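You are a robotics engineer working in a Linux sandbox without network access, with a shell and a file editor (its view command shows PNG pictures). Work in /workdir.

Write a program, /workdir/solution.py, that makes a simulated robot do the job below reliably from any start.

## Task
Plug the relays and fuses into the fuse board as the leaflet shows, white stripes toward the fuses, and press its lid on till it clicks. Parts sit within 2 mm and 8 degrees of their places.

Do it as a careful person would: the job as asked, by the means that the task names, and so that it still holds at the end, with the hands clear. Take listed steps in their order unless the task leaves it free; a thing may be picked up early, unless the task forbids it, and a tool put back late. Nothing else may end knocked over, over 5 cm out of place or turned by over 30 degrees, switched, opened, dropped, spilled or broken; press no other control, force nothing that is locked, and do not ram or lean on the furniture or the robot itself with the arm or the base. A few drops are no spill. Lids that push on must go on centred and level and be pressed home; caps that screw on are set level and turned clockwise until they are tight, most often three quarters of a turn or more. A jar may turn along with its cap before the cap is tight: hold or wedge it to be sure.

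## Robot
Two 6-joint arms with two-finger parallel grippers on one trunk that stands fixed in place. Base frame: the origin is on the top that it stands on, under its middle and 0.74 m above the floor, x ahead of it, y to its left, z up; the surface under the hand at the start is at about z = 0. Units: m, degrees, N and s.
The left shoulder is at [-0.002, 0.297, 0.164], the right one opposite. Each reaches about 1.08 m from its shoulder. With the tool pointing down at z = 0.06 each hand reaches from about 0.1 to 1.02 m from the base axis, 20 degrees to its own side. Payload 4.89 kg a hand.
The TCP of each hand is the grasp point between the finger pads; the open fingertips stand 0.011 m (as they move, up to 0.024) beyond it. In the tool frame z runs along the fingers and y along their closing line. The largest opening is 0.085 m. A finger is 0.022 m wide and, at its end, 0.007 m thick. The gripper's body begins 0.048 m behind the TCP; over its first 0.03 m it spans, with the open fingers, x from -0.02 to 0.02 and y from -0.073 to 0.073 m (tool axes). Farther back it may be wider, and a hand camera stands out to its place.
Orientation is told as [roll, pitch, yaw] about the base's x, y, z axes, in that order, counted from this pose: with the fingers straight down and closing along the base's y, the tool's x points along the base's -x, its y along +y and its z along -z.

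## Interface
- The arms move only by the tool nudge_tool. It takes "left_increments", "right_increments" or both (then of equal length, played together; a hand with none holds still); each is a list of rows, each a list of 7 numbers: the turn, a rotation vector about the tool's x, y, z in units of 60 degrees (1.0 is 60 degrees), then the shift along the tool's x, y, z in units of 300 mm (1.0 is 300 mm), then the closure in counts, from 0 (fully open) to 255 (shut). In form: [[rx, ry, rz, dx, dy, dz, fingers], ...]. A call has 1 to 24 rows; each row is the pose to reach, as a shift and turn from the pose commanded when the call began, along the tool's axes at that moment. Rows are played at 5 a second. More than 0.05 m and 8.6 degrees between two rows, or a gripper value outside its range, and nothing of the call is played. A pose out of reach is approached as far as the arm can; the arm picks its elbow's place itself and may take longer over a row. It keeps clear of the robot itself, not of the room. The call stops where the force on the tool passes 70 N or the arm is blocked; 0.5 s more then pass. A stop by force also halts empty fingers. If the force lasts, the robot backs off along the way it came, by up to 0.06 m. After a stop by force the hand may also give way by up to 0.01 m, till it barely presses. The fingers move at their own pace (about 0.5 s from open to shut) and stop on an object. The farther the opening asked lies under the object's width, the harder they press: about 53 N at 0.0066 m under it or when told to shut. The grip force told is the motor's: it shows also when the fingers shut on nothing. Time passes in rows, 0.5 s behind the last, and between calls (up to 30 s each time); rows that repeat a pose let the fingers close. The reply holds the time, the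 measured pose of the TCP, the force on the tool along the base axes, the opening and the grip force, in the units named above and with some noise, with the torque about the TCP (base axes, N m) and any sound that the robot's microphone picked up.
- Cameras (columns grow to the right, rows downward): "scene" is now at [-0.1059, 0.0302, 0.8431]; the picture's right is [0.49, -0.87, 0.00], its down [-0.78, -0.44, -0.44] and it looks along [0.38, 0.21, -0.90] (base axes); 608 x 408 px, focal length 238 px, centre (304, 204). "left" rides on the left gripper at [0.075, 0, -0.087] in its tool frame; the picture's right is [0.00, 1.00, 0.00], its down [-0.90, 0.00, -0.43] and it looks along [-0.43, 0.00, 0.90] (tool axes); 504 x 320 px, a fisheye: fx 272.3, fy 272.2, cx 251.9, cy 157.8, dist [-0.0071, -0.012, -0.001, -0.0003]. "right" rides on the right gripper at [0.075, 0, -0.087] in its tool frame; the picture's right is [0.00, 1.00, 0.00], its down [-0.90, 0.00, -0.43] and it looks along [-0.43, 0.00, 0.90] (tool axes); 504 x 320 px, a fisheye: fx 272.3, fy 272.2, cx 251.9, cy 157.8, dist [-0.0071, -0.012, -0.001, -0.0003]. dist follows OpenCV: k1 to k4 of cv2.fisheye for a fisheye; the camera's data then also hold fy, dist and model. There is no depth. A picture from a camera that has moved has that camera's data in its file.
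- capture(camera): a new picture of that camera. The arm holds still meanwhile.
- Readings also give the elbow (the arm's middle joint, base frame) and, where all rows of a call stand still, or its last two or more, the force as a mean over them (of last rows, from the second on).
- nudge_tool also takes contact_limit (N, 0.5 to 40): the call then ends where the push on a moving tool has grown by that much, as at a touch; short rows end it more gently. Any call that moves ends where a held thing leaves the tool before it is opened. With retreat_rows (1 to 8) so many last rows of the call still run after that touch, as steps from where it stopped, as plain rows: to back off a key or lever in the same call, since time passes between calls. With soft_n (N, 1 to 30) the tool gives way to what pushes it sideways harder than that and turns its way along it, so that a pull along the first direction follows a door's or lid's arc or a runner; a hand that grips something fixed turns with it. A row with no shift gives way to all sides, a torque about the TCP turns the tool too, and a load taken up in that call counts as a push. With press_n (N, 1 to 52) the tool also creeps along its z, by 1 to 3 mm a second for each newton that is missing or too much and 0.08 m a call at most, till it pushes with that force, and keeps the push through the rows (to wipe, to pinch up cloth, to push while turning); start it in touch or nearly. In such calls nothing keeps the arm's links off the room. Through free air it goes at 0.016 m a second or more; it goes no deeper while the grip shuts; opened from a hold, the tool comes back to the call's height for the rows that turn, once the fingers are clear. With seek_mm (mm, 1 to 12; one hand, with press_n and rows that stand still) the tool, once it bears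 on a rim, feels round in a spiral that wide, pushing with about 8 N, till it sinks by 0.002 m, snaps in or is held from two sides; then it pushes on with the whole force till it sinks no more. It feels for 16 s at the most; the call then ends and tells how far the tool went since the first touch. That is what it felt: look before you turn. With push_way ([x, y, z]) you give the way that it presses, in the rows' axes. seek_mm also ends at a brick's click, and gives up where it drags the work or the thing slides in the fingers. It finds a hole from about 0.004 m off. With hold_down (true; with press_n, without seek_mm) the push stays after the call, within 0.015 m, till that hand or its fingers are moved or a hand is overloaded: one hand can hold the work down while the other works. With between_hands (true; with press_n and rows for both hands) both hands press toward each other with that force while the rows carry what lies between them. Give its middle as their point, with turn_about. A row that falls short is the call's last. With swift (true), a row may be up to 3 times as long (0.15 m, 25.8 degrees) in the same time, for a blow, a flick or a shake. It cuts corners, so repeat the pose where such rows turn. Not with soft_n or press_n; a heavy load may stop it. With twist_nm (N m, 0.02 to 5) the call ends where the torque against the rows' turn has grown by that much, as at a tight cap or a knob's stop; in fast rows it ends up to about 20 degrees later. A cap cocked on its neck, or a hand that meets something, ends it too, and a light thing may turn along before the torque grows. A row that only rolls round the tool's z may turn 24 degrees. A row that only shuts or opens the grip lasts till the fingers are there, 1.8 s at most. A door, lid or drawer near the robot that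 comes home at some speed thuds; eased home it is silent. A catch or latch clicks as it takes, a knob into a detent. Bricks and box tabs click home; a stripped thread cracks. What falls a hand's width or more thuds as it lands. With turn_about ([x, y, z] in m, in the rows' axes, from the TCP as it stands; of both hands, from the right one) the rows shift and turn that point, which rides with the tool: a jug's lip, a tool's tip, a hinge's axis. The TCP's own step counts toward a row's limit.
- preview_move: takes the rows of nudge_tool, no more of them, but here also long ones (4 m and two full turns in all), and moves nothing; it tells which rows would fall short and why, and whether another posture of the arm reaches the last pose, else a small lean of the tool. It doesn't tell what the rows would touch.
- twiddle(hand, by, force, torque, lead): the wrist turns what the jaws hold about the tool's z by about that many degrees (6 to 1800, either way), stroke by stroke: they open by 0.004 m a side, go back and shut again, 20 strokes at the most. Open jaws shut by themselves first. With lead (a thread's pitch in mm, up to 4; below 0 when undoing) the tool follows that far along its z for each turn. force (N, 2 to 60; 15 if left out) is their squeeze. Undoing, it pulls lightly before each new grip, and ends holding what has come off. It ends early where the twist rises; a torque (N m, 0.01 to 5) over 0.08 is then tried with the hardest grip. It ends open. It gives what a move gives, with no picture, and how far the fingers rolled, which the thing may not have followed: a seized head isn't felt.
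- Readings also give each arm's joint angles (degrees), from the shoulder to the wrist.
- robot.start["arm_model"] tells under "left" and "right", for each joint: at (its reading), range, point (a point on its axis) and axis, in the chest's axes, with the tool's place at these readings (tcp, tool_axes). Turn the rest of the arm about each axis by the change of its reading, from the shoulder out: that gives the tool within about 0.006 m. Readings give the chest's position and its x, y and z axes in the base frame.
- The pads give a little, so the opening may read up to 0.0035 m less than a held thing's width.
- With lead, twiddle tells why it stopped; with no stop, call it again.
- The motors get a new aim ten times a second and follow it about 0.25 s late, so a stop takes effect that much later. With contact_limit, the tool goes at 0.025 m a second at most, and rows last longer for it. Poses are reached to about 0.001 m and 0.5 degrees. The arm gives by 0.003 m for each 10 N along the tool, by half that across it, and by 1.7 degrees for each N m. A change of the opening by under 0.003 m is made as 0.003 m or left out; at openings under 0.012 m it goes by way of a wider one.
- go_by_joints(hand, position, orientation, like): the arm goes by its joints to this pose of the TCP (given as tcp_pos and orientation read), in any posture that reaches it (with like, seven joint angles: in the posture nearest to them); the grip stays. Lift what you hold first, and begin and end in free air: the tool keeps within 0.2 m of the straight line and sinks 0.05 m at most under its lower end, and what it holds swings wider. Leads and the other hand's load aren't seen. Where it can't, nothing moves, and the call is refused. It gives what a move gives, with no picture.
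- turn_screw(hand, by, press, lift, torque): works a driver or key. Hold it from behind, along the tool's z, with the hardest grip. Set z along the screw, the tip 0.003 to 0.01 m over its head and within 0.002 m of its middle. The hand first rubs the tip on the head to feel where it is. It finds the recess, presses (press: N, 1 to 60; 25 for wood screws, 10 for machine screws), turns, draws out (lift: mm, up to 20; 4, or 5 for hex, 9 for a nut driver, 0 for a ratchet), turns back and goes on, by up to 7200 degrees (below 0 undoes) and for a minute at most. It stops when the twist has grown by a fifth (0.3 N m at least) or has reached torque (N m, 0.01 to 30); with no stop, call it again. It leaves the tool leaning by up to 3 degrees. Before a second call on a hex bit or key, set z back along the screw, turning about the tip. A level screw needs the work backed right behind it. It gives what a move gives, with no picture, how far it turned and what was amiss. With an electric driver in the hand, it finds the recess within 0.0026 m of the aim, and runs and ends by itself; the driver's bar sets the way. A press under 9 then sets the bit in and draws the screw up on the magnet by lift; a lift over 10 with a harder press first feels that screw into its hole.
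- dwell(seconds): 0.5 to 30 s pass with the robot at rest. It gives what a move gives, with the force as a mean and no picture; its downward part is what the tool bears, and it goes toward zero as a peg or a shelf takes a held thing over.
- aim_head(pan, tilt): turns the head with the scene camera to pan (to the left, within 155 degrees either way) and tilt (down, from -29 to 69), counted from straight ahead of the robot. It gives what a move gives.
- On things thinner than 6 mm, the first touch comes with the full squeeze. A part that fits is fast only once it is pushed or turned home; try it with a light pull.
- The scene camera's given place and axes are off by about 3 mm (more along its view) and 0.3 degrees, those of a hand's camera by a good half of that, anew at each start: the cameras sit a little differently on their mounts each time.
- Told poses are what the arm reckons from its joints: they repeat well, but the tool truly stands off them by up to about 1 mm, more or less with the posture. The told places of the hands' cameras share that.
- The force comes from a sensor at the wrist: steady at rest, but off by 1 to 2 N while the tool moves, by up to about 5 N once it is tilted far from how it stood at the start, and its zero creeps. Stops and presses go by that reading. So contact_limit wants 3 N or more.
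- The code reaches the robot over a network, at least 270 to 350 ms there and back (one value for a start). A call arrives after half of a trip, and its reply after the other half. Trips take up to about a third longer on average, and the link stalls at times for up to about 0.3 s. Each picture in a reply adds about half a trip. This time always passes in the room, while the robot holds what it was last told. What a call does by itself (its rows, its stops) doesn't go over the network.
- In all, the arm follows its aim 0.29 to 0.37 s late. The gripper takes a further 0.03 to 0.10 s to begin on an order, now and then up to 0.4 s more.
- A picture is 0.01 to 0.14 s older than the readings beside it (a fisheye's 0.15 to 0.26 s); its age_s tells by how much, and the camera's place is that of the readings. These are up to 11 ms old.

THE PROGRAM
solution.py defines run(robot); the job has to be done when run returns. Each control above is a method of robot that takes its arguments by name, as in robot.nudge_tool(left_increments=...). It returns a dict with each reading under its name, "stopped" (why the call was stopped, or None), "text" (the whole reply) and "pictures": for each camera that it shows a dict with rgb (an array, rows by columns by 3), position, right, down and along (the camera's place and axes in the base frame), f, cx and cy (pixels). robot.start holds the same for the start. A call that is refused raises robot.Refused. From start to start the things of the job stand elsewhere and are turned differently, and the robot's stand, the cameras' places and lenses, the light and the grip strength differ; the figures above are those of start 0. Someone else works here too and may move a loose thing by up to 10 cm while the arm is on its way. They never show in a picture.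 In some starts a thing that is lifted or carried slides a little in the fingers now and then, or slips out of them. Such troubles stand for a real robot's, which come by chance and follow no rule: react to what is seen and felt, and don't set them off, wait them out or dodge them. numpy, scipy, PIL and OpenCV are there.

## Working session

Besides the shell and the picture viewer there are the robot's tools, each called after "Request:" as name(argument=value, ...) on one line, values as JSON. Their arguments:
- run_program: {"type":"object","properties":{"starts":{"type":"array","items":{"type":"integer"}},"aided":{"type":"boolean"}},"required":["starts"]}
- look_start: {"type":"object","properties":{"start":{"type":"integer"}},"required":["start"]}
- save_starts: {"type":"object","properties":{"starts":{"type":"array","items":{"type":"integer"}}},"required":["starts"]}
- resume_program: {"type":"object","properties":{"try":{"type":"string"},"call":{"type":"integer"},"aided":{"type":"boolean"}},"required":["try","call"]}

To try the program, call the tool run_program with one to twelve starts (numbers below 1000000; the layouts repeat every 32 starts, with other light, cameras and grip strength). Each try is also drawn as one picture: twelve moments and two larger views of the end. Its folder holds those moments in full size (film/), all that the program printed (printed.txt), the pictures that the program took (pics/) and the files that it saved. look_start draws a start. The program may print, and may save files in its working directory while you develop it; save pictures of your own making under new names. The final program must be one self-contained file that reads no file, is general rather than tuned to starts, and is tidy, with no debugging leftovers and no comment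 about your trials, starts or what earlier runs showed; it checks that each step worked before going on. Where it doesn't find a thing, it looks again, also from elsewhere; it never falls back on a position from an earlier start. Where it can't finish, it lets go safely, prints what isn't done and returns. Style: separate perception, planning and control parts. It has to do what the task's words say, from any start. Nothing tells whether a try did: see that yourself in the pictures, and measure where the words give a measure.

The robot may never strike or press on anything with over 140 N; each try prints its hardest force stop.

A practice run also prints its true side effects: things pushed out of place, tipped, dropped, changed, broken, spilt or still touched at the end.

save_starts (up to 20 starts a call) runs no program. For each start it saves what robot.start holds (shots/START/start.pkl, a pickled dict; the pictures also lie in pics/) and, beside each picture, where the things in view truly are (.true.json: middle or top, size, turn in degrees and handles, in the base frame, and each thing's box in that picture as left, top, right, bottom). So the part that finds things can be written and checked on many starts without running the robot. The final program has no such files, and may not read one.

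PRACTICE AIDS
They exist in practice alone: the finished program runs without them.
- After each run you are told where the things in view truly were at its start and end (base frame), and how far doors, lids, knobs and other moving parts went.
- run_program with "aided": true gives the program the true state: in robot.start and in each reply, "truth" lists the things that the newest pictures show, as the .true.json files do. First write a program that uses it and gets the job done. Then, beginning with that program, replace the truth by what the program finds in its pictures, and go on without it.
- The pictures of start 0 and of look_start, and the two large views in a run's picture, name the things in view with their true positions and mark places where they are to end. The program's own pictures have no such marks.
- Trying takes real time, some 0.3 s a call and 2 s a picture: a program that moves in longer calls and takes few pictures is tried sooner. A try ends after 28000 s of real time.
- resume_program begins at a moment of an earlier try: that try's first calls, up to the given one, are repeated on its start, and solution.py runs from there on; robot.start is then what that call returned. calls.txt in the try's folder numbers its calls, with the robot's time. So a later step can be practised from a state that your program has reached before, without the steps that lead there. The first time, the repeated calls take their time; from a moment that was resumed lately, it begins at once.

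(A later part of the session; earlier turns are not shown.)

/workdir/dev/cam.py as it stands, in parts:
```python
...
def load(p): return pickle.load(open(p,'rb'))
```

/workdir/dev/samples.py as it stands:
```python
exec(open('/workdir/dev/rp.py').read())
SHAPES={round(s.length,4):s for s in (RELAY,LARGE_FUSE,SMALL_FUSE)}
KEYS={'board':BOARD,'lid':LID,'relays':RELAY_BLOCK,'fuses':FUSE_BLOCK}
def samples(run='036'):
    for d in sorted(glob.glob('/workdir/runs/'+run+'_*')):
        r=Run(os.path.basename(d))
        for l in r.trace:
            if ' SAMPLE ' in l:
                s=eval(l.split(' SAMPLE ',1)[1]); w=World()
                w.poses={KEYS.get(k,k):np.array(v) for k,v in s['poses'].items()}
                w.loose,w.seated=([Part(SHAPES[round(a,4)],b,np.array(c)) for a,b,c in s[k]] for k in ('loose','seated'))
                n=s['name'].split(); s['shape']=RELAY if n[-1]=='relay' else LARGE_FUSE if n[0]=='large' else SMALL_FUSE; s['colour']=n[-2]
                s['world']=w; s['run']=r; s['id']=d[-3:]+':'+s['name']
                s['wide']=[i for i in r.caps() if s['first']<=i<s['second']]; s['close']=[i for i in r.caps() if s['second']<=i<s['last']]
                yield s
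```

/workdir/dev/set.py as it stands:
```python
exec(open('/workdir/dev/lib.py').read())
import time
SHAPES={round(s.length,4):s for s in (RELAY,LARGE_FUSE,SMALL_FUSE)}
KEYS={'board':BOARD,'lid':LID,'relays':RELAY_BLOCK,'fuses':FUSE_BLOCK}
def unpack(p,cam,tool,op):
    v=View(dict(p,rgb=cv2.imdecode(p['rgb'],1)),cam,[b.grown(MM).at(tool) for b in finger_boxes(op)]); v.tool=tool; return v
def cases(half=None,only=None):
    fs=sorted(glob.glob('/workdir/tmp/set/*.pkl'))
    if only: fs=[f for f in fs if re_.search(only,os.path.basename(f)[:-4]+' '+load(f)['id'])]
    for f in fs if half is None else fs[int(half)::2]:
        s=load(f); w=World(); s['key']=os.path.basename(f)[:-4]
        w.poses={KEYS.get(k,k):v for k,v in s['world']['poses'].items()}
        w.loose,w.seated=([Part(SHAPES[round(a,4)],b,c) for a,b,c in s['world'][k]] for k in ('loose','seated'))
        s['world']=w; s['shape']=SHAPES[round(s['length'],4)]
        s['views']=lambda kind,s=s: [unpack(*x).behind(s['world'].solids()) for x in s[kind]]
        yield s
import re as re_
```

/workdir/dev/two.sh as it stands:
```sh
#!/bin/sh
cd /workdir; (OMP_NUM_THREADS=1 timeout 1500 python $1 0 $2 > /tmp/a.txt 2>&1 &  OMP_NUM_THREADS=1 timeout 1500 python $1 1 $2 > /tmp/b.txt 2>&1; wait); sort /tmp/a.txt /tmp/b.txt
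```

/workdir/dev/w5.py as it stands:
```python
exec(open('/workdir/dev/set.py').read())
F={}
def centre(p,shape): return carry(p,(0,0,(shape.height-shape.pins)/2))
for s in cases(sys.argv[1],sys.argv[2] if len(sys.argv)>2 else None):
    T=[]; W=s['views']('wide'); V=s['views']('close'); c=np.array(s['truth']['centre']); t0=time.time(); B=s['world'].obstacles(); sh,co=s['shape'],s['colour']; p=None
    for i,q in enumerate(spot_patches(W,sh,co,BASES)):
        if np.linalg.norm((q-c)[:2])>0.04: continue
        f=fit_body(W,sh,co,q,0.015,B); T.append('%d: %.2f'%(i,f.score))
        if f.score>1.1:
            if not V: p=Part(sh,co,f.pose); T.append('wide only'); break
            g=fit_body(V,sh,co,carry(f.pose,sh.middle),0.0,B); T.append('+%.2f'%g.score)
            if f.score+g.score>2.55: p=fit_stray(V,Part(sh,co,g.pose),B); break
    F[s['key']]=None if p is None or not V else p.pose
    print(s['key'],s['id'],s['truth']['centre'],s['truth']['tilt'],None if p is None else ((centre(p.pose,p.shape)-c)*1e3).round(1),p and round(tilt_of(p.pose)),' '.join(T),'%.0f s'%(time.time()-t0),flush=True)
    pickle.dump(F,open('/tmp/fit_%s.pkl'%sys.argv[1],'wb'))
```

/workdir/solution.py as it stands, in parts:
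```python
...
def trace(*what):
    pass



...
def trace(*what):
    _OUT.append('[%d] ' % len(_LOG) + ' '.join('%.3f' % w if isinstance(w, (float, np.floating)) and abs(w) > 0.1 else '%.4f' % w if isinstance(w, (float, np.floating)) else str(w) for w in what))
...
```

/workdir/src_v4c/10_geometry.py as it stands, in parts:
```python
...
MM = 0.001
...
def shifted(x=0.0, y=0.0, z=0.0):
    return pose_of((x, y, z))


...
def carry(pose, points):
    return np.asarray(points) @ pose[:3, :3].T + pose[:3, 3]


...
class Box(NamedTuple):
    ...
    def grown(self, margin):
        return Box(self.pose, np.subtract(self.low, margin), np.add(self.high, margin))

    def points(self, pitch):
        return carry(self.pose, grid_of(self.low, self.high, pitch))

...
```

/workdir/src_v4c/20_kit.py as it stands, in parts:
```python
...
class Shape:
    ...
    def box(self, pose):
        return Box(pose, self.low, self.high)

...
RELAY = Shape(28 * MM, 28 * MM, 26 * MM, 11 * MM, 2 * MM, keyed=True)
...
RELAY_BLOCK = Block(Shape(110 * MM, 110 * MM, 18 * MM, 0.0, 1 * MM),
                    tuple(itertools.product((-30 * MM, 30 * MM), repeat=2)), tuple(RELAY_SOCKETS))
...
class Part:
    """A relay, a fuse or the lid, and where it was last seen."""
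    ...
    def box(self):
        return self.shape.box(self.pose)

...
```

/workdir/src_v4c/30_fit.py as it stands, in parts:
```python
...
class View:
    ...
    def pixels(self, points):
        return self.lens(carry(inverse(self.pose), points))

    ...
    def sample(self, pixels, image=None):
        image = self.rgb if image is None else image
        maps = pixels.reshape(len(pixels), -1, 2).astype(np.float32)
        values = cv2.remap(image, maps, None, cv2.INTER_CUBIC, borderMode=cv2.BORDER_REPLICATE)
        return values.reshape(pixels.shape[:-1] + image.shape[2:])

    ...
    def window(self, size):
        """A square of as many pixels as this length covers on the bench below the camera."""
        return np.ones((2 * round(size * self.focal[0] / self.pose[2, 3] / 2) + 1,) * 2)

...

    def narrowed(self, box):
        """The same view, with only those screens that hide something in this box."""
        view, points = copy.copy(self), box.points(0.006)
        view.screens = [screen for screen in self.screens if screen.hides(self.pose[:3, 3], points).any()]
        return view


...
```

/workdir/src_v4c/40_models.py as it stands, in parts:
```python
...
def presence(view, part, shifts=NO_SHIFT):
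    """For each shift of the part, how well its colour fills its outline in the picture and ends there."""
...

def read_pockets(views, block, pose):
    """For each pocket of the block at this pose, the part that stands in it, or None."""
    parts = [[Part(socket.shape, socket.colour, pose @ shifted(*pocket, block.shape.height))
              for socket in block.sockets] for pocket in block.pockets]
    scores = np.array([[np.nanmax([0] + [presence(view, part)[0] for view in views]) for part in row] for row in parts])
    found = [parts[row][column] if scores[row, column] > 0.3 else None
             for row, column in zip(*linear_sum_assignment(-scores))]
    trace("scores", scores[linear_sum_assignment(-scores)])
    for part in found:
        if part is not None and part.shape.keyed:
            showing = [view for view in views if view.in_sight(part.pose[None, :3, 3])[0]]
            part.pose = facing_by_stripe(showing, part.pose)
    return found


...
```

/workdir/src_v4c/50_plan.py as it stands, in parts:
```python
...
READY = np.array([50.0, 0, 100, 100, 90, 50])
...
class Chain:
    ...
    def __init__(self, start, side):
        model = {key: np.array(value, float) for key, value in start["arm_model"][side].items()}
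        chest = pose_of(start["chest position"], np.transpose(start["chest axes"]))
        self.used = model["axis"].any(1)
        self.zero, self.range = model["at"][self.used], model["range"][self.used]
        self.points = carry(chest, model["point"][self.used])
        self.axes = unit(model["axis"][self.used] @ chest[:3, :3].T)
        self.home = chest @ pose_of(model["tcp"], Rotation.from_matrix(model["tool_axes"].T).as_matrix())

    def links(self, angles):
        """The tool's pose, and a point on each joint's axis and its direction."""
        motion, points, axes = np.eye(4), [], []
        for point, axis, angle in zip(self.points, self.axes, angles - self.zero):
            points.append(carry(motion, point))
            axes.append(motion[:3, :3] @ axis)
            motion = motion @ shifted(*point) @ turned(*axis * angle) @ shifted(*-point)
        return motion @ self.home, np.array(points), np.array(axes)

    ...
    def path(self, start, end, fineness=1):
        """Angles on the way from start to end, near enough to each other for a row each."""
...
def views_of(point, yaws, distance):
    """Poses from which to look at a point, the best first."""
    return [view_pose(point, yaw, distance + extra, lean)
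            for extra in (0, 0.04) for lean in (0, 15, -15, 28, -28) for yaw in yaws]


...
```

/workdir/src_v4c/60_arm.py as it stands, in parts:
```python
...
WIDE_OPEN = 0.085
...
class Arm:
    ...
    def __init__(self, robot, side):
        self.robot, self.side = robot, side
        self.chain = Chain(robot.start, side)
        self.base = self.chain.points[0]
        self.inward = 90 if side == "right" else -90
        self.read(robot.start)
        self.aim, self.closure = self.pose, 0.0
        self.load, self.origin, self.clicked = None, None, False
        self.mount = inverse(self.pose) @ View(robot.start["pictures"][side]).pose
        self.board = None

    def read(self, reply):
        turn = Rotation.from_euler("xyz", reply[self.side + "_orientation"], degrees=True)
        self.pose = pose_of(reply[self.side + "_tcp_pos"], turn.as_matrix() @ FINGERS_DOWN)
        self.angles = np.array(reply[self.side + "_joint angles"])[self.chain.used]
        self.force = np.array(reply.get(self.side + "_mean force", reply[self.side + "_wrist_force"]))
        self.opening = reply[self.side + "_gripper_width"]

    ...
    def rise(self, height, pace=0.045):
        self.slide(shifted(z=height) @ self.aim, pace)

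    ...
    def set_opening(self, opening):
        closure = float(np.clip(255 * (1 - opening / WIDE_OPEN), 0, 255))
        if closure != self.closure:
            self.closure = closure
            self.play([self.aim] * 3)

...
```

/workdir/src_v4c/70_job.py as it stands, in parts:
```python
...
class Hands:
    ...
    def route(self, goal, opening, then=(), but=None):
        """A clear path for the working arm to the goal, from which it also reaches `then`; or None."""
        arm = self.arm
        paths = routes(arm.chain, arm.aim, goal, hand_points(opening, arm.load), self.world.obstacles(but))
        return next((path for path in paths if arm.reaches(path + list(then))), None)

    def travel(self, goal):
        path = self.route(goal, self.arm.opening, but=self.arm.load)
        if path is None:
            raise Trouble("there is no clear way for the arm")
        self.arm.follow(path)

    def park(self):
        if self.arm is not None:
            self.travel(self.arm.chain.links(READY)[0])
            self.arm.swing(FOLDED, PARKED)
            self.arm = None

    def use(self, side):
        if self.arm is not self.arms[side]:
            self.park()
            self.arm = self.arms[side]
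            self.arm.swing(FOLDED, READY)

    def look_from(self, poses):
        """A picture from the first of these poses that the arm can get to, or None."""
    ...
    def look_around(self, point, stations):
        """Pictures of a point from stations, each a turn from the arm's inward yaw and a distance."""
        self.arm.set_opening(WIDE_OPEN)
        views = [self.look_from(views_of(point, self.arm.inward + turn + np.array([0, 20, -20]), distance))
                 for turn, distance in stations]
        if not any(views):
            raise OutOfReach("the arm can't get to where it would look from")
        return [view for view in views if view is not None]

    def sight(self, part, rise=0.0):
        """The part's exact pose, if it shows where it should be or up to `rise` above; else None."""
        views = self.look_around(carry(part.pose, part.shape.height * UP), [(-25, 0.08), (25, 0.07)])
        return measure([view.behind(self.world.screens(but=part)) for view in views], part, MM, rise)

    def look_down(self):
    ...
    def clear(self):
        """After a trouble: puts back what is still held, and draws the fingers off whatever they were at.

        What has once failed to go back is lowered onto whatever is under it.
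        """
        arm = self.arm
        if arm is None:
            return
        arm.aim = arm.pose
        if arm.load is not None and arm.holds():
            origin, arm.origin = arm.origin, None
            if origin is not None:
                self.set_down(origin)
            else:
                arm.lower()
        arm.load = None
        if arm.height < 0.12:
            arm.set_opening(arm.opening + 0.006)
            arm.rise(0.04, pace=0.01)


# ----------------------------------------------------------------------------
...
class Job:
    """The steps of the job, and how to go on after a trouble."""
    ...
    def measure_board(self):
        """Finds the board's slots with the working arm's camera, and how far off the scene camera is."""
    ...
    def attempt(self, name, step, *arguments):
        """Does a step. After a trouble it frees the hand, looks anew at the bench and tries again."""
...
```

```bash
cd /workdir; cat > dev/y4.py <<'EOF'
exec(open('/workdir/dev/set.py').read())
D=load('/workdir/tmp/pockets_0.pkl')+load('/workdir/tmp/pockets_1.pkl')
def opened(v,size):
    if not size: return v
    v=copy.copy(v); v.tones=cv2.morphologyEx(v.tones,cv2.MORPH_OPEN,v.window(size)); return v
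COL=('black','grey','green'); SIZES=(0,0.005,0.008,0.011)
R={s:[] for s in SIZES}
for s in D:
    V=[unpack(*x) for x in s['views']]
    M={}
    for size in SIZES:
        W=[opened(v,size) for v in V]
        M[size]=np.array([[np.nanmax([0]+[presence(v,Part(RELAY,c,s['pose']@shifted(*p,0.018)))[0] for v in W]) for c in COL] for p in RELAY_BLOCK.pockets])
    for k,p in enumerate(RELAY_BLOCK.pockets):
        q=carry(s['pose'],(*p,0.026))
        if s['truth']:
            t=[t['name'].split()[0] for t in s['truth'] if np.linalg.norm(np.array(t['centre'])-q)<0.005]
            if not t and any(np.linalg.norm(np.array(t['centre'])-q)<0.035 for t in s['truth']): continue
            t=t[0] if t else 'empty'
        else: t=COL[M[0.008][k].argmax()] if M[0.008][k].max()>0.3 else 'empty'
        for size in SIZES: R[size].append((t,M[size][k],s['id']))
print([v.window(x).shape for v in V for x in SIZES])
for size in SIZES:
    print('size',size)
    for t in COL+('empty',):
        A=np.array([m for tt,m,_ in R[size] if tt==t])
        print('  ',t,len(A),'min',A.min(0),'5%',np.percentile(A,5,axis=0),'max',A.max(0))
EOF
time python dev/y4.py
```

```text
[(1, 1), (7, 7), (11, 11), (15, 15), (1, 1), (7, 7), (11, 11), (15, 15)]
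size 0
   black 211 min [0.307 0.113 0.   ] 5% [0.382 0.186 0.   ] max [0.797 0.57  0.   ]
   grey 105 min [0.141 0.352 0.   ] 5% [0.172 0.475 0.   ] max [0.282 0.74  0.   ]
   green 113 min [0.    0.    0.634] 5% [0.    0.    0.665] max [0.003 0.095 0.82 ]
   empty 98 min [0. 0. 0.] 5% [0. 0. 0.] max [0.052 0.175 0.   ]
size 0.005
   black 211 min [0.327 0.065 0.   ] 5% [0.494 0.132 0.   ] max [0.909 0.68  0.   ]
   grey 105 min [0.147 0.51  0.   ] 5% [0.176 0.592 0.   ] max [0.28  0.846 0.   ]
   green 113 min [0.    0.    0.749] 5% [0.    0.    0.791] max [0.001 0.12  0.944]
   empty 98 min [0. 0. 0.] 5% [0. 0. 0.] max [0.048 0.171 0.   ]
size 0.008
   black 211 min [0.408 0.    0.   ] 5% [0.598 0.    0.   ] max [1.    0.777 0.   ]
   grey 105 min [0.144 0.497 0.   ] 5% [0.174 0.593 0.   ] max [0.274 0.935 0.   ]
   green 113 min [0.    0.    0.781] 5% [0.    0.    0.823] max [0.005 0.064 1.   ]
   empty 98 min [0. 0. 0.] 5% [0. 0. 0.] max [0.045 0.139 0.   ]
size 0.011
   black 211 min [0.499 0.    0.   ] 5% [0.647 0.    0.   ] max [1.    0.77  0.002]
   grey 105 min [0.144 0.484 0.   ] 5% [0.171 0.584 0.   ] max [0.295 0.953 0.   ]
   green 113 min [0.    0.    0.769] 5% [0.   0.   0.82] max [0.008 0.065 0.999]
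   empty 98 min [0. 0. 0.] 5% [0. 0. 0.] max [0.038 0.109 0.   ]
real	0m37.449s
user	0m35.968s
sys	0m0.436s
```

```bash
cd /workdir; cat >> dev/y4.py <<'EOF'
print([(i,m.round(2)) for t,m,i in R[0.011] if t=='black' and m[1]>0.35])
vals={'black':[],'grey':[]}
k=0
T={(i):[] for _,_,i in R[0.011]}
for s in D:
    V=[opened(unpack(*x),0.011) for x in s['views']]
    for p in RELAY_BLOCK.pockets:
        q=carry(s['pose'],(*p,0.026)); t=[t['name'].split()[0] for t in s['truth'] if np.linalg.norm(np.array(t['centre'])-q)<0.005]
        if t and t[0] in vals:
            pts=Part(RELAY,'',s['pose']@shifted(*p,0.018)).box().grown(-1.2*MM).points(0.0065)
            vals[t[0]].append(sorted(np.median(v.sample(v.pixels(pts)[None],v.tones).max(-1)) for v in V)+[0]*(2-len(V)))
for t,A in vals.items(): print(t,np.percentile(np.array(A),[0,2,10,50,90,98,100],axis=0).T)
EOF
python dev/y4.py | tail -6
```

```text
   empty 98 min [0. 0. 0.] 5% [0. 0. 0.] max [0.038 0.109 0.   ]
[('022_start32:25', array([0.67, 0.66, 0.  ])), ('022_start35:26', array([0.8, 0.7, 0. ])), ('022_start37:26', array([0.71, 0.73, 0.  ])), ('022_start40:26', array([0.78, 0.67, 0.  ])), ('022_start43:26', array([0.8 , 0.69, 0.  ])), ('022_start45:26', array([0.8 , 0.62, 0.  ])), ('023_start48:26', array([0.69, 0.68, 0.  ])), ('023_start64:25', array([0.67, 0.67, 0.  ])), ('023_start66:26', array([0.74, 0.6 , 0.  ])), ('023_start68:26', array([0.72, 0.68, 0.  ])), ('023_start70:26', array([0.8 , 0.62, 0.  ])), ('024_start72:26', array([0.8 , 0.66, 0.  ])), ('025_start74:26', array([0.61, 0.67, 0.  ])), ('026_start76:25', array([0.87, 0.56, 0.  ])), ('027_start100:26', array([0.83, 0.56, 0.  ])), ('027_start78:25', array([0.76, 0.67, 0.  ])), ('027_start80:26', array([0.78, 0.66, 0.  ])), ('027_start96:25', array([0.53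, 0.56, 0.  ])), ('027_start98:26', array([0.72, 0.64, 0.  ])), ('028_start102:26', array([0.75, 0.68, 0.  ])), ('028_start104:26', array([0.74, 0.7 , 0.  ])), ('028_start106:26', array([0.65, 0.57, 0.  ])), ('028_start108:27', array([0.92, 0.64, 0.  ])), ('028_start110:27', array([0.73, 0.64, 0.  ])), ('028_start112:27', array([0.6 , 0.74, 0.  ])), ('036_start114:26', array([0.77, 0.45, 0.  ])), ('036_start116:26', array([0.74, 0.62, 0.  ])), ('036_start118:26', array([0.8 , 0.44, 0.  ])), ('038_start124:26', array([0.56, 0.49, 0.  ])), ('038_start126:26', array([0.72, 0.66, 0.  ])), ('038_start128:26', array([0.69, 0.55, 0.  ])), ('038_start128:54', array([0.67, 0.54, 0.  ])), ('038_start131:27', array([0.79, 0.68, 0.  ])), ('038_start133:26', array([0.74, 0.73, 0.  ])), ('039_start137:26', array([0.58, 0.53, 0.  ])), ('039_start139:26', array([0.75, 0.73, 0.  ])), ('039_start141:26', array([0.79, 0.62, 0.  ])), ('039_start143:26', array([0.8 , 0.38, 0.  ])), ('039_start145:26', array([0.67, 0.67, 0.  ])), ('039_start145:112', array([0.62, 0.65, 0.  ])), ('039_start145:216', array([0.67, 0.6 , 0.  ])), ('039_start145:240', array([0.65, 0.68, 0.  ])), ('022_start34:26', array([0.72, 0.5 , 0.  ])), ('022_start36:26', array([0.77, 0.64, 0.  ])), ('022_start38:26', array([0.71, 0.61, 0.  ])), ('022_start42:26', array([0.5 , 0.59, 0.  ])), ('022_start44:26', array([0.83, 0.5 , 0.  ])), ('022_start47:25', array([0.7, 0.5, 0. ])), ('023_start49:26', array([0.66, 0.61, 0.  ])), ('023_start51:26', array([0.82, 0.4 , 0.  ])), ('023_start65:26', array([0.72, 0.77, 0.  ])), ('023_start67:25', array([0.74, 0.74, 0.  ])), ('023_start69:26', array([0.67, 0.73, 0.  ])), ('024_start73:26', array([0.64, 0.62, 0.  ])), ('025_start75:26', array([0.79, 0.66, 0.  ])), ('026_start77:25', array([0.74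, 0.61, 0.  ])), ('026_start77:88', array([0.76, 0.64, 0.  ])), ('027_start101:26', array([0.73, 0.71, 0.  ])), ('027_start79:26', array([0.8 , 0.45, 0.  ])), ('027_start81:26', array([0.65, 0.64, 0.  ])), ('027_start83:56', array([0.84, 0.41, 0.  ])), ('027_start97:26', array([0.82, 0.66, 0.  ])), ('027_start99:26', array([0.77, 0.73, 0.  ])), ('028_start105:26', array([0.65, 0.4 , 0.  ])), ('028_start107:26', array([0.82, 0.69, 0.  ])), ('028_start109:27', array([0.74, 0.63, 0.  ])), ('028_start111:26', array([0.75, 0.5 , 0.  ])), ('028_start83:27', array([0.83, 0.44, 0.  ])), ('036_start113:26', array([0.64, 0.59, 0.  ])), ('036_start115:26', array([0.77, 0.55, 0.  ])), ('036_start117:27', array([0.79, 0.58, 0.  ])), ('038_start129:27', array([0.82, 0.71, 0.  ])), ('038_start132:26', array([0.84, 0.57, 0.  ])), ('038_start134:26', array([0.76, 0.64, 0.  ])), ('039_start136:26', array([0.76, 0.72, 0.  ])), ('039_start136:127', array([0.74, 0.77, 0.  ])), ('039_start138:26', array([0.67, 0.68, 0.  ])), ('039_start140:27', array([0.89, 0.57, 0.  ])), ('039_start142:27', array([0.75, 0.7 , 0.  ])), ('039_start144:26', array([0.8 , 0.69, 0.  ])), ('039_start146:26', array([0.75, 0.37, 0.  ]))]
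black [[0.146 0.15  0.163 0.211 0.321 0.339 0.357]
 [0.16  0.169 0.185 0.253 0.434 0.479 0.522]]
grey [[0.445 0.473 0.507 0.555 0.595 0.613 0.657]
 [0.495 0.528 0.553 0.593 0.626 0.647 0.734]]
```

```bash
cd /workdir; cat > dev/y5.py <<'EOF'
exec(open('/workdir/dev/set.py').read())
D=load('/workdir/tmp/pockets_0.pkl')+load('/workdir/tmp/pockets_1.pkl')
def opened(v,size):
    if not size: return v
    v=copy.copy(v); v.tones=cv2.morphologyEx(v.tones,cv2.MORPH_OPEN,v.window(size)); return v
COL=('black','grey','green'); R=[]
for s in D:
    V=[unpack(*x) for x in s['views']]; W=[opened(v,0.011) for v in V]
    for k,p in enumerate(RELAY_BLOCK.pockets):
        P=np.array([[presence(v,Part(RELAY,c,s['pose']@shifted(*p,0.018)))[0] for v in W] for c in COL])
        q=carry(s['pose'],(*p,0.026))
        if not s['truth']: continue
        t=[t['name'].split()[0] for t in s['truth'] if np.linalg.norm(np.array(t['centre'])-q)<0.005]
        if not t and any(np.linalg.norm(np.array(t['centre'])-q)<0.035 for t in s['truth']): continue
        R.append((t[0] if t else 'empty',P,s['id']))
for name,f in (('max',np.nanmax),('mean',np.nanmean),('min',np.nanmin)):
    print(name)
    for t in COL+('empty',):
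        A=np.array([f(P,axis=1) for tt,P,_ in R if tt==t])
        print('  ',t,len(A),'min',A.min(0),'5%',np.percentile(A,5,axis=0),'95%',np.percentile(A,95,axis=0),'max',A.max(0), 'margin %.2f'%(A[:,COL.index(t)]-np.delete(A,COL.index(t),1).max(1)).min() if t in COL else '')
print('mixed',[min(np.nanmax(P[0])-np.nanmin(P[1]) for t,P,_ in R if t=='black'), min(np.nanmin(P[1])-np.nanmax(P[0]) for t,P,_ in R if t=='grey')])
EOF
python dev/y5.py
```

```text
max
   black 206 min [ 0.499 -0.122  0.   ] 5% [ 0.646 -0.016  0.   ] 95% [0.987 0.713 0.   ] max [1.    0.77  0.002] margin -0.14
   grey 101 min [0.144 0.484 0.   ] 5% [0.171 0.583 0.   ] 95% [0.261 0.843 0.   ] max [0.291 0.953 0.   ] margin 0.24
   green 109 min [ 0.    -0.147  0.769] 5% [ 0.    -0.088  0.819] 95% [0.003 0.041 0.961] max [0.008 0.065 0.999] margin 0.76
   empty 87 min [ 0.    -0.204  0.   ] 5% [ 0.    -0.103  0.   ] 95% [0.01  0.087 0.   ] max [0.038 0.109 0.   ] 
mean
   black 206 min [ 0.39  -0.129 -0.013] 5% [ 0.452 -0.063  0.   ] 95% [0.915 0.462 0.   ] max [0.97  0.527 0.001] margin -0.13
   grey 101 min [0.092 0.476 0.   ] 5% [0.148 0.545 0.   ] 95% [0.242 0.778 0.   ] max [0.264 0.821 0.   ] margin 0.24
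   green 109 min [-0.    -0.172  0.767] 5% [ 0.    -0.122  0.803] 95% [0.002 0.013 0.922] max [0.004 0.029 0.945] margin 0.77
   empty 87 min [-0.026 -0.213 -0.001] 5% [ 0.    -0.135  0.   ] 95% [0.005 0.053 0.   ] max [0.022 0.078 0.   ] 
min
   black 206 min [ 0.163 -0.137 -0.026] 5% [ 0.242 -0.122  0.   ] 95% [0.875 0.261 0.   ] max [0.964 0.397 0.   ] margin -0.12
   grey 101 min [0.005 0.46  0.   ] 5% [0.093 0.493 0.   ] 95% [0.227 0.75  0.   ] max [0.248 0.81  0.   ] margin 0.23
   green 109 min [-0.    -0.257  0.752] 5% [ 0.    -0.164  0.772] 95% [0.    0.002 0.891] max [0.    0.009 0.929] margin 0.75
   empty 87 min [-0.052 -0.234 -0.001] 5% [ 0.    -0.183  0.   ] 95% [0.    0.015 0.   ] max [0.006 0.066 0.   ] 
mixed [np.float64(0.10197756958007814), np.float64(0.1981835914902066)]
```

```bash
cd /workdir; python - <<'PY'
def sub(f,a,b,n=1):
    t=open(f).read(); assert t.count(a)==n,(f,a,t.count(a)); open(f,'w').write(t.replace(a,b))
sub('src/30_fit.py','''    def narrowed(self, box):''','''    def unlettered(self):
        """The same view, with white lettering and stripes taken out of its tones."""
        view = copy.copy(self)
        view.tones = cv2.morphologyEx(self.tones, cv2.MORPH_OPEN, self.window(0.011))
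        return view

    def narrowed(self, box):''')
sub('src/40_models.py','''def read_pockets(views, block, pose):''','''def evidence(views, part):
    """How well the part shows in the best view. Glare makes black look grey, so grey is judged by the worst."""
    scores = np.concatenate([presence(view.unlettered() if part.shape.keyed else view, part) for view in views])
    return (min if part.colour == "grey" else max)(scores[np.isfinite(scores)], default=0.0)


def read_pockets(views, block, pose):''')
sub('src/40_models.py','''    scores = np.array([[np.nanmax([0] + [presence(view, part)[0] for view in views]) for part in row] for row in parts])
''','''    scores = np.array([[max(evidence(views, part), 0.0) for part in row] for row in parts])
''')
PY
cd runs/039_start142; python - <<'PY'
import pickle,numpy as np
s,L=pickle.load(open('log.pkl','rb'))
for i in range(129,158):
    n,kw,r=L[i]
    if isinstance(r,str): print(i+1,n,'REFUSED',r[:150]); continue
    if n=='preview_move': print(i+1,list(kw)[0][:5],len(list(kw.values())[0]),r['text'][:330].replace('\n',' | ').replace('hand would fall short: ','').replace('the arm would meet ',''))
    else: print(i+1,n,list(kw)[0][:5])
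PY
```

```text
130 capture camer
131 right 21 every row is in reach
132 right 17 every row is in reach
133 right 16 right row 16 (row 16: the robot's body; short by 0.018 m and 0.0 degrees; no clear posture reaches the last pose from here; it does with the tool turned by [7.0, 9.0, -9.0] degrees about the base axes)
134 right 16 right row 16 (row 16: the robot's body; short by 0.018 m and 0.0 degrees; no clear posture reaches the last pose from here; it does with the tool turned by [7.0, 9.0, -9.0] degrees about the base axes)
135 right 16 right row 16 (row 16: the robot's body; short by 0.018 m and 0.0 degrees; no clear posture reaches the last pose from here; it does with the tool turned by [7.0, 9.0, -9.0] degrees about the base axes)
136 right 20 right row 2, 3, 4, 5, 6, 7, 8, 9, 10, 11, 12, 13, 14, 15, 16, 17, 18, 19, 20 (row 2: the robot's body; short by 0.003 m and 11.0 degrees; another posture of the arm reaches the last pose)
137 right 18 every row is in reach
138 right 18 every row is in reach
139 right 16 right row 16 (row 16: the robot's body; short by 0.018 m and 0.0 degrees; no clear posture reaches the last pose from here; it does with the tool turned by [7.0, 9.0, -9.0] degrees about the base axes)
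140 right 16 right row 16 (row 16: the robot's body; short by 0.018 m and 0.0 degrees; no clear posture reaches the last pose from here; it does with the tool turned by [7.0, 9.0, -9.0] degrees about the base axes)
141 right 16 right row 16 (row 16: the robot's body; short by 0.018 m and 0.0 degrees; no clear posture reaches the last pose from here; it does with the tool turned by [7.0, 9.0, -9.0] degrees about the base axes)
142 right 18 every row is in reach
143 right 19 right row 1, 2, 3, 4, 5, 6, 7, 8, 9, 10, 11, 12, 13, 14, 15, 16, 17, 18, 19 (row 1: the robot's body; short by 0.001 m and 3.0 degrees; another posture of the arm reaches the last pose)
144 right 18 every row is in reach
145 right 16 right row 16 (row 16: the robot's body; short by 0.018 m and 0.0 degrees; no clear posture reaches the last pose from here; it does with the tool turned by [7.0, 9.0, -9.0] degrees about the base axes)
146 right 16 right row 16 (row 16: the robot's body; short by 0.018 m and 0.0 degrees; no clear posture reaches the last pose from here; it does with the tool turned by [7.0, 9.0, -9.0] degrees about the base axes)
147 right 16 right row 16 (row 16: the robot's body; short by 0.018 m and 0.0 degrees; no clear posture reaches the last pose from here; it does with the tool turned by [7.0, 9.0, -9.0] degrees about the base axes)
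148 right 16 every row is in reach
149 right 20 every row is in reach
150 right 16 right row 16 (row 16: the robot's body; short by 0.018 m and 0.0 degrees; no clear posture reaches the last pose from here; it does with the tool turned by [7.0, 9.0, -9.0] degrees about the base axes)
151 right 16 right row 16 (row 16: the robot's body; short by 0.018 m and 0.0 degrees; no clear posture reaches the last pose from here; it does with the tool turned by [7.0, 9.0, -9.0] degrees about the base axes)
152 right 16 right row 16 (row 16: the robot's body; short by 0.018 m and 0.0 degrees; no clear posture reaches the last pose from here; it does with the tool turned by [7.0, 9.0, -9.0] degrees about the base axes)
153 right 15 every row is in reach
154 nudge_tool right
155 nudge_tool right
156 nudge_tool right
157 nudge_tool left_
158 left_ 1 every row is in reach
```

```bash
cd /workdir; time python dev/mkset.py 039 2>&1 | tail -30
```

```text
0 135 green relay [0.171, 0.03, 0.054] 90 6 4 1 2 True
1 135 large yellow fuse [0.053, -0.163, 0.022] 90 6 4 4 7 True
136 black relay no truth
2 136 small blue fuse [0.306, -0.21, 0.003] 90 6 4 2 9 True
3 137 black relay [-0.048, 0.109, 0.019] 180 6 4 0 3 True
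4 138 green relay [0.11, 0.146, 0.037] 0 6 4 1 2 True
5 138 large green fuse [0.268, -0.124, 0.004] 90 6 4 6 5 True
6 139 grey relay [0.132, 0.329, 0.014] 90 6 4 2 1 True
7 139 small red fuse [0.155, -0.134, 0.003] 90 6 4 1 9 True
8 140 black relay [0.03, 0.06, 0.014] 90 6 4 3 0 True
9 140 large orange fuse [0.084, 0.015, 0.004] 90 6 4 7 4 True
10 141 grey relay [0.116, 0.288, 0.014] 90 6 4 2 1 True
11 142 black relay [0.037, 0.062, 0.014] 90 6 4 3 0 True
143 black relay no truth
12 144 grey relay [0.118, 0.187, 0.02] 25 6 4 2 0 True
13 144 large orange fuse [0.031, -0.06, 0.004] 90 6 0 7 1 True
14 145 green relay [0.173, 0.001, 0.054] 90 6 4 1 2 True
15 146 green relay [0.08, 0.248, 0.037] 0 6 4 1 2 True
16 146 small blue fuse [0.257, -0.094, 0.003] 90 6 4 2 9 True
real	1m16.649s
user	1m11.965s
sys	0m2.125s
```

```bash
cd /workdir; python - <<'PY'
import pickle,numpy as np,os
np.set_printoptions(precision=3,suppress=True,linewidth=200)
for d,i,side in (('039_start144',35,'right'),('038_start129',161,'right'),('038_start134',404,'left'),('027_start82',297,'right')):
    if not os.path.exists(f'runs/{d}/log.pkl'): print(d,'no log'); continue
    s,L=pickle.load(open(f'runs/{d}/log.pkl','rb'))
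    print('==',d)
    for j in range(i-4,i+3):
        n,kw,r=L[j]
        if n=='nudge_tool': print(j+1,len(list(kw.values())[0]),r['time'],r[side+'_tcp_pos'],r[side+'_orientation'],r[side+'_gripper_width'],r[side+'_finger_force'],r[side+'_wrist_force'],(r['stopped'] or '')[:40],[l for l in r['text'].split('\n') if l.startswith('heard')])
PY
grep -E "TROUBLE|lies|SEATED.* [1-9]$|INJECT" runs/038_start129/trace.txt runs/038_start134/trace.txt | cut -c1-150 | head -50
```

```text
== 039_start144
32 3 65.4 [0.0144, 0.1738, 0.0507] [0.3, 0.1, 77.7] 0.0281 40.8 [0.3, -0.7, 0.6]  []
33 6 67.6 [0.0144, 0.1738, 0.0694] [0.3, 0.1, 77.7] 0.0281 40.3 [0.5, -0.5, -1.1]  []
35 11 69.8 [0.1026, 0.1382, 0.1301] [0.2, -0.1, 82.5] 0.0 25.7 [1.3, 0.3, 0.4] stopped in row 5 (right hand): the held  []
37 13 73.9 [0.2697, 0.0385, 0.2794] [0.2, 0.1, -0.2] 0.0 25.8 [0.4, -0.3, 0.0]  ['heard: thud, thud']
38 22 79.4 [-0.0743, -0.1546, 0.7025] [0.2, 0.1, -0.1] 0.0 25.7 [1.0, 0.4, -0.1]  []
== 038_start129
158 3 437.4 [0.0006, 0.1772, 0.0553] [-18.2, 16.9, 92.4] 0.0281 53.5 [-0.3, 0.5, 0.5]  []
159 6 439.7 [0.001, 0.1775, 0.074] [-18.2, 16.9, 92.4] 0.0281 53.5 [-0.4, 0.6, -1.3]  []
161 11 442.3 [0.1164, 0.1326, 0.1308] [-6.5, 10.6, 91.6] 0.0 40.7 [-0.5, 0.3, -0.2] stopped in row 6 (right hand): the held  []
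163 16 447.4 [0.2705, 0.0381, 0.2788] [0.1, 0.2, 0.1] 0.0 40.0 [-0.1, 0.7, 0.0]  []
164 22 452.9 [-0.0734, -0.1541, 0.7028] [-0.1, 0.0, 0.0] 0.0 40.0 [0.1, 0.8, -0.2]  []
== 038_start134
402 3 865.0 [0.2012, -0.2821, 0.0423] [-0.1, 0.1, -89.8] 0.04 0.0 [0.0, 0.5, -0.4]  []
403 3 866.8 [0.2012, -0.2821, 0.0425] [-0.1, 0.1, -89.8] 0.028 67.2 [0.1, 0.6, 0.2]  []
404 6 869.0 [0.2012, -0.2821, 0.0614] [-0.1, 0.1, -89.8] 0.0 54.4 [-0.6, 0.6, -0.9] stopped in row 6 (left hand): the held t []
405 3 870.8 [0.2012, -0.2821, 0.0614] [-0.1, 0.1, -89.8] 0.006 0.0 [-0.6, 0.5, -0.8]  []
406 6 873.0 [0.2011, -0.2819, 0.1018] [-0.1, 0.1, -89.8] 0.006 0.1 [-0.1, 0.2, -0.5]  []
== 027_start82
294 3 579.1 [0.2558, 0.2157, 0.0714] [0.1, 0.0, 85.3] 0.0099 53.6 [-0.5, 0.2, 0.2]  []
295 4 581.0 [0.256, 0.2155, 0.0793] [0.1, 0.0, 85.3] 0.0099 53.3 [-0.6, -0.1, -1.2]  []
297 11 583.5 [0.2349, 0.1383, 0.1693] [-0.1, -0.2, 86.8] 0.0 43.2 [-0.3, 0.4, 0.2] stopped in row 5 (right hand): the held  []
299 13 588.1 [0.2694, 0.0386, 0.2797] [0.0, 0.0, 0.0] 0.0 43.1 [-0.5, 0.6, -0.3]  []
300 22 593.6 [-0.074, -0.1547, 0.703] [-0.1, 0.0, 0.0] 0.0 43.1 [0.2, 0.0, -0.3]  []
runs/038_start129/trace.txt:[36] INJECT drop black 0.0280 0.326 2 [0.05 0.16 0.13]
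runs/038_start129/trace.txt:[36] TROUBLE injected
runs/038_start129/trace.txt:[152] lies [  7.08 172.7   37.91] [ 0.3  -0.29  0.91]
runs/038_start129/trace.txt:[161] TROUBLE the right arm did not get there: stopped in row 6 (right hand): the held thing left the tool; the commanded 
runs/038_start129/trace.txt:[220] lies [ 30.92 178.41  32.  ] [-1.  0.  0.]
runs/038_start129/trace.txt:[247] TROUBLE the arm can't get to where it would look from
runs/038_start129/trace.txt:[405] lies [  60.3  -279.83   24.  ] [-0. -0.  1.]
runs/038_start129/trace.txt:[553] TROUBLE the arm can't get a grip on it
runs/038_start129/trace.txt:[726] lies [  60.42 -280.     24.  ] [-0. -0.  1.]
runs/038_start129/trace.txt:[764] SEATED START relay 4
runs/038_start134/trace.txt:[82] INJECT drop green 0.0280 0.573 6 [0.14 0.09 0.15]
runs/038_start134/trace.txt:[82] TROUBLE injected
runs/038_start134/trace.txt:[177] lies [23.39 79.33 13.  ] [-0. -0. -1.]
runs/038_start134/trace.txt:[344] lies [174.15 257.13  58.  ] [ 0.  1. -0.]
runs/038_start134/trace.txt:[392] lies [ 200.04 -281.79   24.  ] [ 0. -0.  1.]
runs/038_start134/trace.txt:[404] TROUBLE the left arm did not get there: stopped in row 6 (left hand): the held thing left the tool; the commanded po
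runs/038_start134/trace.txt:[464] lies [ 197.86 -282.06   24.  ] [-0.  0.  1.]
runs/038_start134/trace.txt:[482] SEATED PUMP relay 2
runs/038_start134/trace.txt:[527] INJECT drop orange 0.0292 0.184 0 [ 0.02 -0.16  0.1 ]
runs/038_start134/trace.txt:[527] TROUBLE injected
runs/038_start134/trace.txt:[570] SEATED large 40 A fuse 1
```

```bash
cd /workdir; python - <<'PY'
def sub(f,a,b,n=1):
    t=open(f).read(); assert t.count(a)==n,(f,a,t.count(a)); open(f,'w').write(t.replace(a,b))
sub('src/70_job.py','''        """Pictures of a point from stations, each a turn from the arm's inward yaw and a distance."""
        self.arm.set_opening(WIDE_OPEN)
        views = [self.look_from(views_of(point, self.arm.inward + turn + np.array([0, 20, -20]), distance))
                 for turn, distance in stations]
        if not any(views):
''','''        """Pictures of a point from stations, each a turn from the arm's inward yaw and a distance.

        Out of a corner with no direct way home, the arm then goes back as it came.
        """
        arm, views, trail = self.arm, [], []
        arm.set_opening(WIDE_OPEN)
        for turn, distance in stations:
            trail.append(arm.aim)
            views.append(self.look_from(views_of(point, arm.inward + turn + np.array([0, 20, -20]), distance)))
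        while trail and self.route(arm.home, arm.opening) is None:
            self.travel(trail.pop())
        if not any(views):
''')
sub('src/70_job.py','''            self.travel(self.arm.chain.links(READY)[0])
''','''            self.travel(self.arm.home)
''')
sub('src/70_job.py','''            arm.set_opening(arm.opening + 0.006)
            arm.rise(0.04, pace=0.01)
''','''            arm.set_opening(arm.opening + 0.006)
            with contextlib.suppress(FellShort):
                arm.rise(0.04, pace=0.01)
''')
sub('src/60_arm.py','''        self.base = self.chain.points[0]
''','''        self.base, self.home = self.chain.points[0], self.chain.links(READY)[0]
''')
sub('src/50_plan.py','''        self.home = chest @ pose_of''','''        self.tool = chest @ pose_of''')
sub('src/50_plan.py','''        return motion @ self.home, np.array(points)''','''        return motion @ self.tool, np.array(points)''')
PY
cat > tmp/corner.py <<'EOF'

def _corner(self):
    self.attempt("the job", self.begin)
    self.attempt("survey", self.survey)
    self.hands.use("right"); self.measure_board()
    for point in ((-0.048, 0.108, 0.013), (-0.04, 0.07, 0.013), (0.0, 0.3, 0.013)):
        try:
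            views = self.hands.look_around(np.array(point), [(t, 0.08) for t in (-75, -25, 25, 75)])
            trace('LOOKED', point, len(views), self.hands.arm.pose[:3, 3])
            self.hands.travel(self.hands.arm.home)
            trace('HOME')
        except Trouble as t:
            trace('TROUBLE', t)
    self.hands.park()
Job.run = _corner
EOF
./mk.sh tmp/corner.py; python -c "import ast;ast.parse(open('solution.py').read())"
```

```text
(no output)
```

Request:
run_program(starts=[137], aided=true)

```text
start 137: the program ran to its end; ended at 310 s after 541 calls; force stops 0; side effects: none; picture: runs/040_start137/film.png
truly, at the start (base frame, m): large blue fuse middle [0.183, -0.261, 0.022], turned -54.0 degrees; large yellow fuse middle [0.209, -0.195, 0.022], turned -54.0 degrees; large red fuse middle [0.138, -0.2, 0.022], turned -54.0 degrees; large green fuse middle [0.254, -0.256, 0.022], turned -54.0 degrees; large orange fuse middle [0.161, -0.23, 0.022], turned -54.0 degrees; small yellow fuse middle [0.231, -0.225, 0.021], turned -54.0 degrees; small red fuse middle [0.205, -0.292, 0.021], turned -54.0 degrees; small blue fuse middle [0.186, -0.164, 0.021], turned -54.0 degrees; black relay middle [0.017, 0.155, 0.026], turned -123.0 degrees; grey relay middle [0.1, 0.173, 0.026], turned -123.0 degrees; green relay middle [0.05, 0.205, 0.026], turned -123.0 degrees; black relay middle [0.067, 0.122, 0.026], turned -123.0 degrees; clear lid middle [0.254, 0.271, 0.032], turned -76.0 degrees; fuse board leaflet middle [0.484, -0.011, 0.133], turned -87.0 degrees; fuse block middle [0.196, -0.228, 0.009], turned -54.0 degrees
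truly, at the end (base frame, m): large blue fuse middle [0.183, -0.261, 0.022], turned -54.0 degrees; large yellow fuse middle [0.209, -0.195, 0.022], turned -54.0 degrees; large red fuse middle [0.138, -0.2, 0.022], turned -54.0 degrees; large green fuse middle [0.254, -0.256, 0.022], turned -54.0 degrees; large orange fuse middle [0.161, -0.23, 0.022], turned -54.0 degrees; small yellow fuse middle [0.231, -0.225, 0.021], turned -54.0 degrees; small red fuse middle [0.205, -0.292, 0.021], turned -54.0 degrees; black relay middle [0.017, 0.155, 0.026], turned -123.0 degrees; grey relay middle [0.1, 0.173, 0.026], turned -123.0 degrees; green relay middle [0.05, 0.205, 0.026], turned -123.0 degrees; black relay middle [0.067, 0.122, 0.026], turned -123.0 degrees; clear lid middle [0.254, 0.271, 0.032], turned -76.0 degrees
```

```bash
cd /workdir/runs/040_start137; grep -v -E "sweep|box |calibrate" trace.txt | cut -c1-150; python - <<'PY'
import pickle,numpy as np,itertools
s,L=pickle.load(open('log.pkl','rb'))
out=[]
for (n,kw,r) in L[20:]:
    out.append(('P+' if 'every row' in r['text'] else 'P-') if n=='preview_move' else 'C' if n=='capture' else 'N%s%s'%(r['right_tcp_pos'],r['right_orientation']))
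for k,g in itertools.groupby(out): print(k,len(list(g)),end='; ')
PY
```

```text
[0] step the job
[5] step survey
[96] LOOKED (-0.048, 0.108, 0.013) 4 [-0.06  0.14  0.09]
[98] HOME
[244] LOOKED (-0.04, 0.07, 0.013) 3 [-0.06  0.12  0.08]
[246] HOME
[535] LOOKED (0.0, 0.3, 0.013) 4 [0.04 0.28 0.13]
[538] HOME
real 523 s
P+ 1; P- 12; P+ 1; N[-0.0137, 0.1175, 0.0857][-0.1, 14.9, 15.0] 1; C 1; P- 12; P+ 1; N[-0.0327, 0.1397, 0.0864][0.0, 14.9, 64.8] 1; C 1; P- 12; P+ 1; N[-0.0632, 0.1395, 0.0859][0.0, 15.1, 114.7] 1; C 1; P- 20; P+ 1; N[-0.0769, 0.1288, 0.0858][-0.2, 15.0, 145.1] 1; C 1; P- 4; P+ 1; N[-0.063, 0.1397, 0.0859][0.0, 15.1, 115.1] 1; P+ 2; N[0.2697, 0.0387, 0.279][0.0, 0.1, -0.1] 1; P+ 1; N[-0.0113, 0.0896, 0.0858][-0.1, 15.0, 34.8] 1; C 1; P- 20; P+ 1; N[-0.0152, 0.0944, 0.0865][0.0, 14.9, 45.0] 1; C 1; P- 36; P+ 1; N[-0.0616, 0.1161, 0.0766][-0.1, 28.2, 115.1] 1; C 1; P- 80; P+ 2; N[0.2706, 0.0381, 0.2788][0.0, -0.1, -0.2] 1; P- 112; P+ 1; N[-0.0357, 0.2756, 0.1264][-0.1, -27.8, 35.1] 1; C 1; P- 24; P+ 1; N[-0.0032, 0.2938, 0.0943][0.1, -15.4, 65.1] 1; C 1; P- 24; P+ 1; N[0.0027, 0.294, 0.0946][-0.2, -15.0, 115.1] 1; C 1; P- 116; P+ 1; N[0.0352, 0.2758, 0.1261][0.1, -28.1, 144.8] 1; C 1; P+ 2; N[0.2708, 0.0384, 0.2788][0.2, 0.0, 0.0] 1; N[0.2707, 0.0385, 0.2787][0.2, 0.0, 0.1] 1; P+ 1; N[0.2707, 0.0385, 0.2787][0.2, 0.0, 0.1] 1; N[-0.0731, -0.1535, 0.703][-0.1, 0.1, 0.0] 1; 
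```

```bash
cd /workdir; python - <<'PY'
import pickle
F={**pickle.load(open('/tmp/fit_0.pkl','rb')),**pickle.load(open('/tmp/fit_1.pkl','rb'))}
pickle.dump(F,open('tmp/fits_all.pkl','wb')); print(len(F))
PY
dev/two.sh dev/w5.py '^(39_|a09|a38|a39|a43)'; python - <<'PY'
import pickle
F=pickle.load(open('/workdir/tmp/fits_all.pkl','rb'))
F.update({**pickle.load(open('/tmp/fit_0.pkl','rb')),**pickle.load(open('/tmp/fit_1.pkl','rb'))})
pickle.dump(F,open('/workdir/tmp/fits_all.pkl','wb')); print(len(F))
PY
sed -i "s|^F={.*|F=load('/workdir/tmp/fits_all.pkl')|" dev/w6.py; dev/two.sh dev/w6.py '^(39_|a09)'
```

```text
66
39_00 135:green relay [0.171, 0.03, 0.054] 90 [0.5 0.3 0. ] 90 0: 1.53 +1.61 27 s
39_01 135:large yellow fuse [0.053, -0.163, 0.022] 90 [-0.5  0.3  0.4] 90 0: 1.69 +1.60 24 s
39_02 136:small blue fuse [0.306, -0.21, 0.003] 90 [-0.4  0.4 -0.5] 90 0: 1.60 +1.67 17 s
39_03 137:black relay [-0.048, 0.109, 0.019] 180 [ 0.1 -0.8 -0.5] 180 0: 1.40 +1.64 15 s
39_04 138:green relay [0.11, 0.146, 0.037] 0 [ 0.8  0.7 -0.5] 0 0: 1.62 +1.53 27 s
39_05 138:large green fuse [0.268, -0.124, 0.004] 90 [-0.2 -0.2  0.4] 90 0: 1.56 +1.48 16 s
39_06 139:grey relay [0.132, 0.329, 0.014] 90 [0.2 0.3 0. ] 90 2: 1.22 +1.38 18 s
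39_07 139:small red fuse [0.155, -0.134, 0.003] 90 [ 0.8 -0.  -0.5] 90 0: 1.59 +1.61 16 s
39_08 140:black relay [0.03, 0.06, 0.014] 90 [ 0.6 -0.6  0. ] 90 5: 1.60 +1.72 14 s
39_09 140:large orange fuse [0.084, 0.015, 0.004] 90 [-0.2 -0.2  0.5] 90 0: 0.86 1: 1.28 +1.48 19 s
39_10 141:grey relay [0.116, 0.288, 0.014] 90 None None 0: 1.25 +1.17 2: 1.25 +1.17 8: 0.81 40 s
39_11 142:black relay [0.037, 0.062, 0.014] 90 [ 0.1  0.3 -0. ] 90 5: 1.45 +1.58 14 s
39_12 144:grey relay [0.118, 0.187, 0.02] 25 [0.9 0.4 0.1] 24 3: 1.43 +1.28 34 s
39_13 144:large orange fuse [0.031, -0.06, 0.004] 90 [ 7.9 10.  -0.9] 90 0: 1.64 wide only 9 s
39_14 145:green relay [0.173, 0.001, 0.054] 90 [0.2 0.2 0.1] 90 0: 1.61 +1.54 31 s
39_15 146:green relay [0.08, 0.248, 0.037] 0 [-0.   0.1 -0.5] 0 0: 1.54 +1.58 25 s
39_16 146:small blue fuse [0.257, -0.094, 0.003] 90 [ 0.1 -0.4 -0.5] 90 0: 1.69 +1.64 20 s
a09 114:grey relay [0.203, 0.33, 0.014] 90 [0.8 0.6 0. ] 90 1: 1.19 +1.36 21 s
a38 117:black relay [0.076, 0.027, 0.014] 90 None None 1: 0.00 8: 0.00 17 s
a39 118:black relay [0.052, 0.047, 0.014] 90 None None 0: 1.56 +0.00 15 s
a43 118:large blue fuse [0.137, -0.046, 0.044] 90 None None 0: 0.00 4: 1.86 +0.00 20 s
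83
39_00 135:green relay [0.171, 0.03, 0.054] 90 ['[ 270. -293.   14.] up [ 0. -1.  0.] tilt 0', 'pick 0z', '[ 270. -280.   11.] up [0. 0. 1.] tilt 45', 'pick 45x'] [6] 1 s
39_01 135:large yellow fuse [0.053, -0.163, 0.022] 90 ['[ 270. -291.    4.] up [ 0. -1.  0.] tilt 0', 'pick 0z', '[  94. -134.   18.] up [0. 0. 1.] tilt 60', 'pick 30x'] [6] 2 s
39_02 136:small blue fuse [0.306, -0.21, 0.003] 90 ['left NO', 'right NO'] [0] 1 s
39_03 137:black relay [-0.048, 0.109, 0.019] 180 ['[ 340. -223.   14.] up [ 0. -1.  0.] tilt 45', 'pick 45x', '[ 340. -210.   11.] up [0. 0. 1.] tilt 45', 'pick 45x'] [6] 1 s
39_04 138:green relay stands
39_05 138:large green fuse [0.268, -0.124, 0.004] 90 ['[ 254. -352.   18.] up [0. 0. 1.] tilt 45', 'pick 45x'] [2] 0 s
39_06 139:grey relay [0.132, 0.329, 0.014] 90 ['[  60. -210.   11.] up [0. 0. 1.] tilt 60', 'pick 30y'] [2] 1 s
39_07 139:small red fuse [0.155, -0.134, 0.003] 90 ['[  54. -210.    3.] up [ 0. -1.  0.] tilt 30', 'pick 30x', '[ 104. -291.   18.] up [0. 0. 1.] tilt 30', 'pick 60x'] [6] 1 s
39_08 140:black relay [0.03, 0.06, 0.014] 90 ['[ 200. -280.   11.] up [0. 0. 1.] tilt 45', 'pick 45x'] [2] 0 s
39_09 140:large orange fuse [0.084, 0.015, 0.004] 90 ['left NO', 'right NO'] [0] 2 s
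39_11 142:black relay [0.037, 0.062, 0.014] 90 ['[ 261. -271.   14.] up [ 0. -1.  0.] tilt 60', 'pick 60z', '[ 270. -280.   11.] up [0. 0. 1.] tilt 60', 'pick 30x'] [6] 3 s
39_12 144:grey relay stands
39_14 145:green relay [0.173, 0.001, 0.054] 90 ['[ 261. -289.   14.] up [-1.  0.  0.] tilt 0', 'pick 0y', '[ 270. -280.   11.] up [0. 0. 1.] tilt 45', 'pick 45y'] [6] 2 s
39_15 146:green relay stands
39_16 146:small blue fuse [0.257, -0.094, 0.003] 90 ['[  54. -210.    3.] up [0. 1. 0.] tilt 0', 'pick 0x', '[ 248. -220.   18.] up [0. 0. 1.] tilt 30', 'pick 60x'] [6] 1 s
a09 114:grey relay [0.203, 0.33, 0.014] 90 ['[ 331. -271.   14.] up [0. 1. 0.] tilt 0', 'pick 0z', '[  60. -210.   11.] up [0. 0. 1.] tilt 60', 'pick 30x'] [6] 2 s
```

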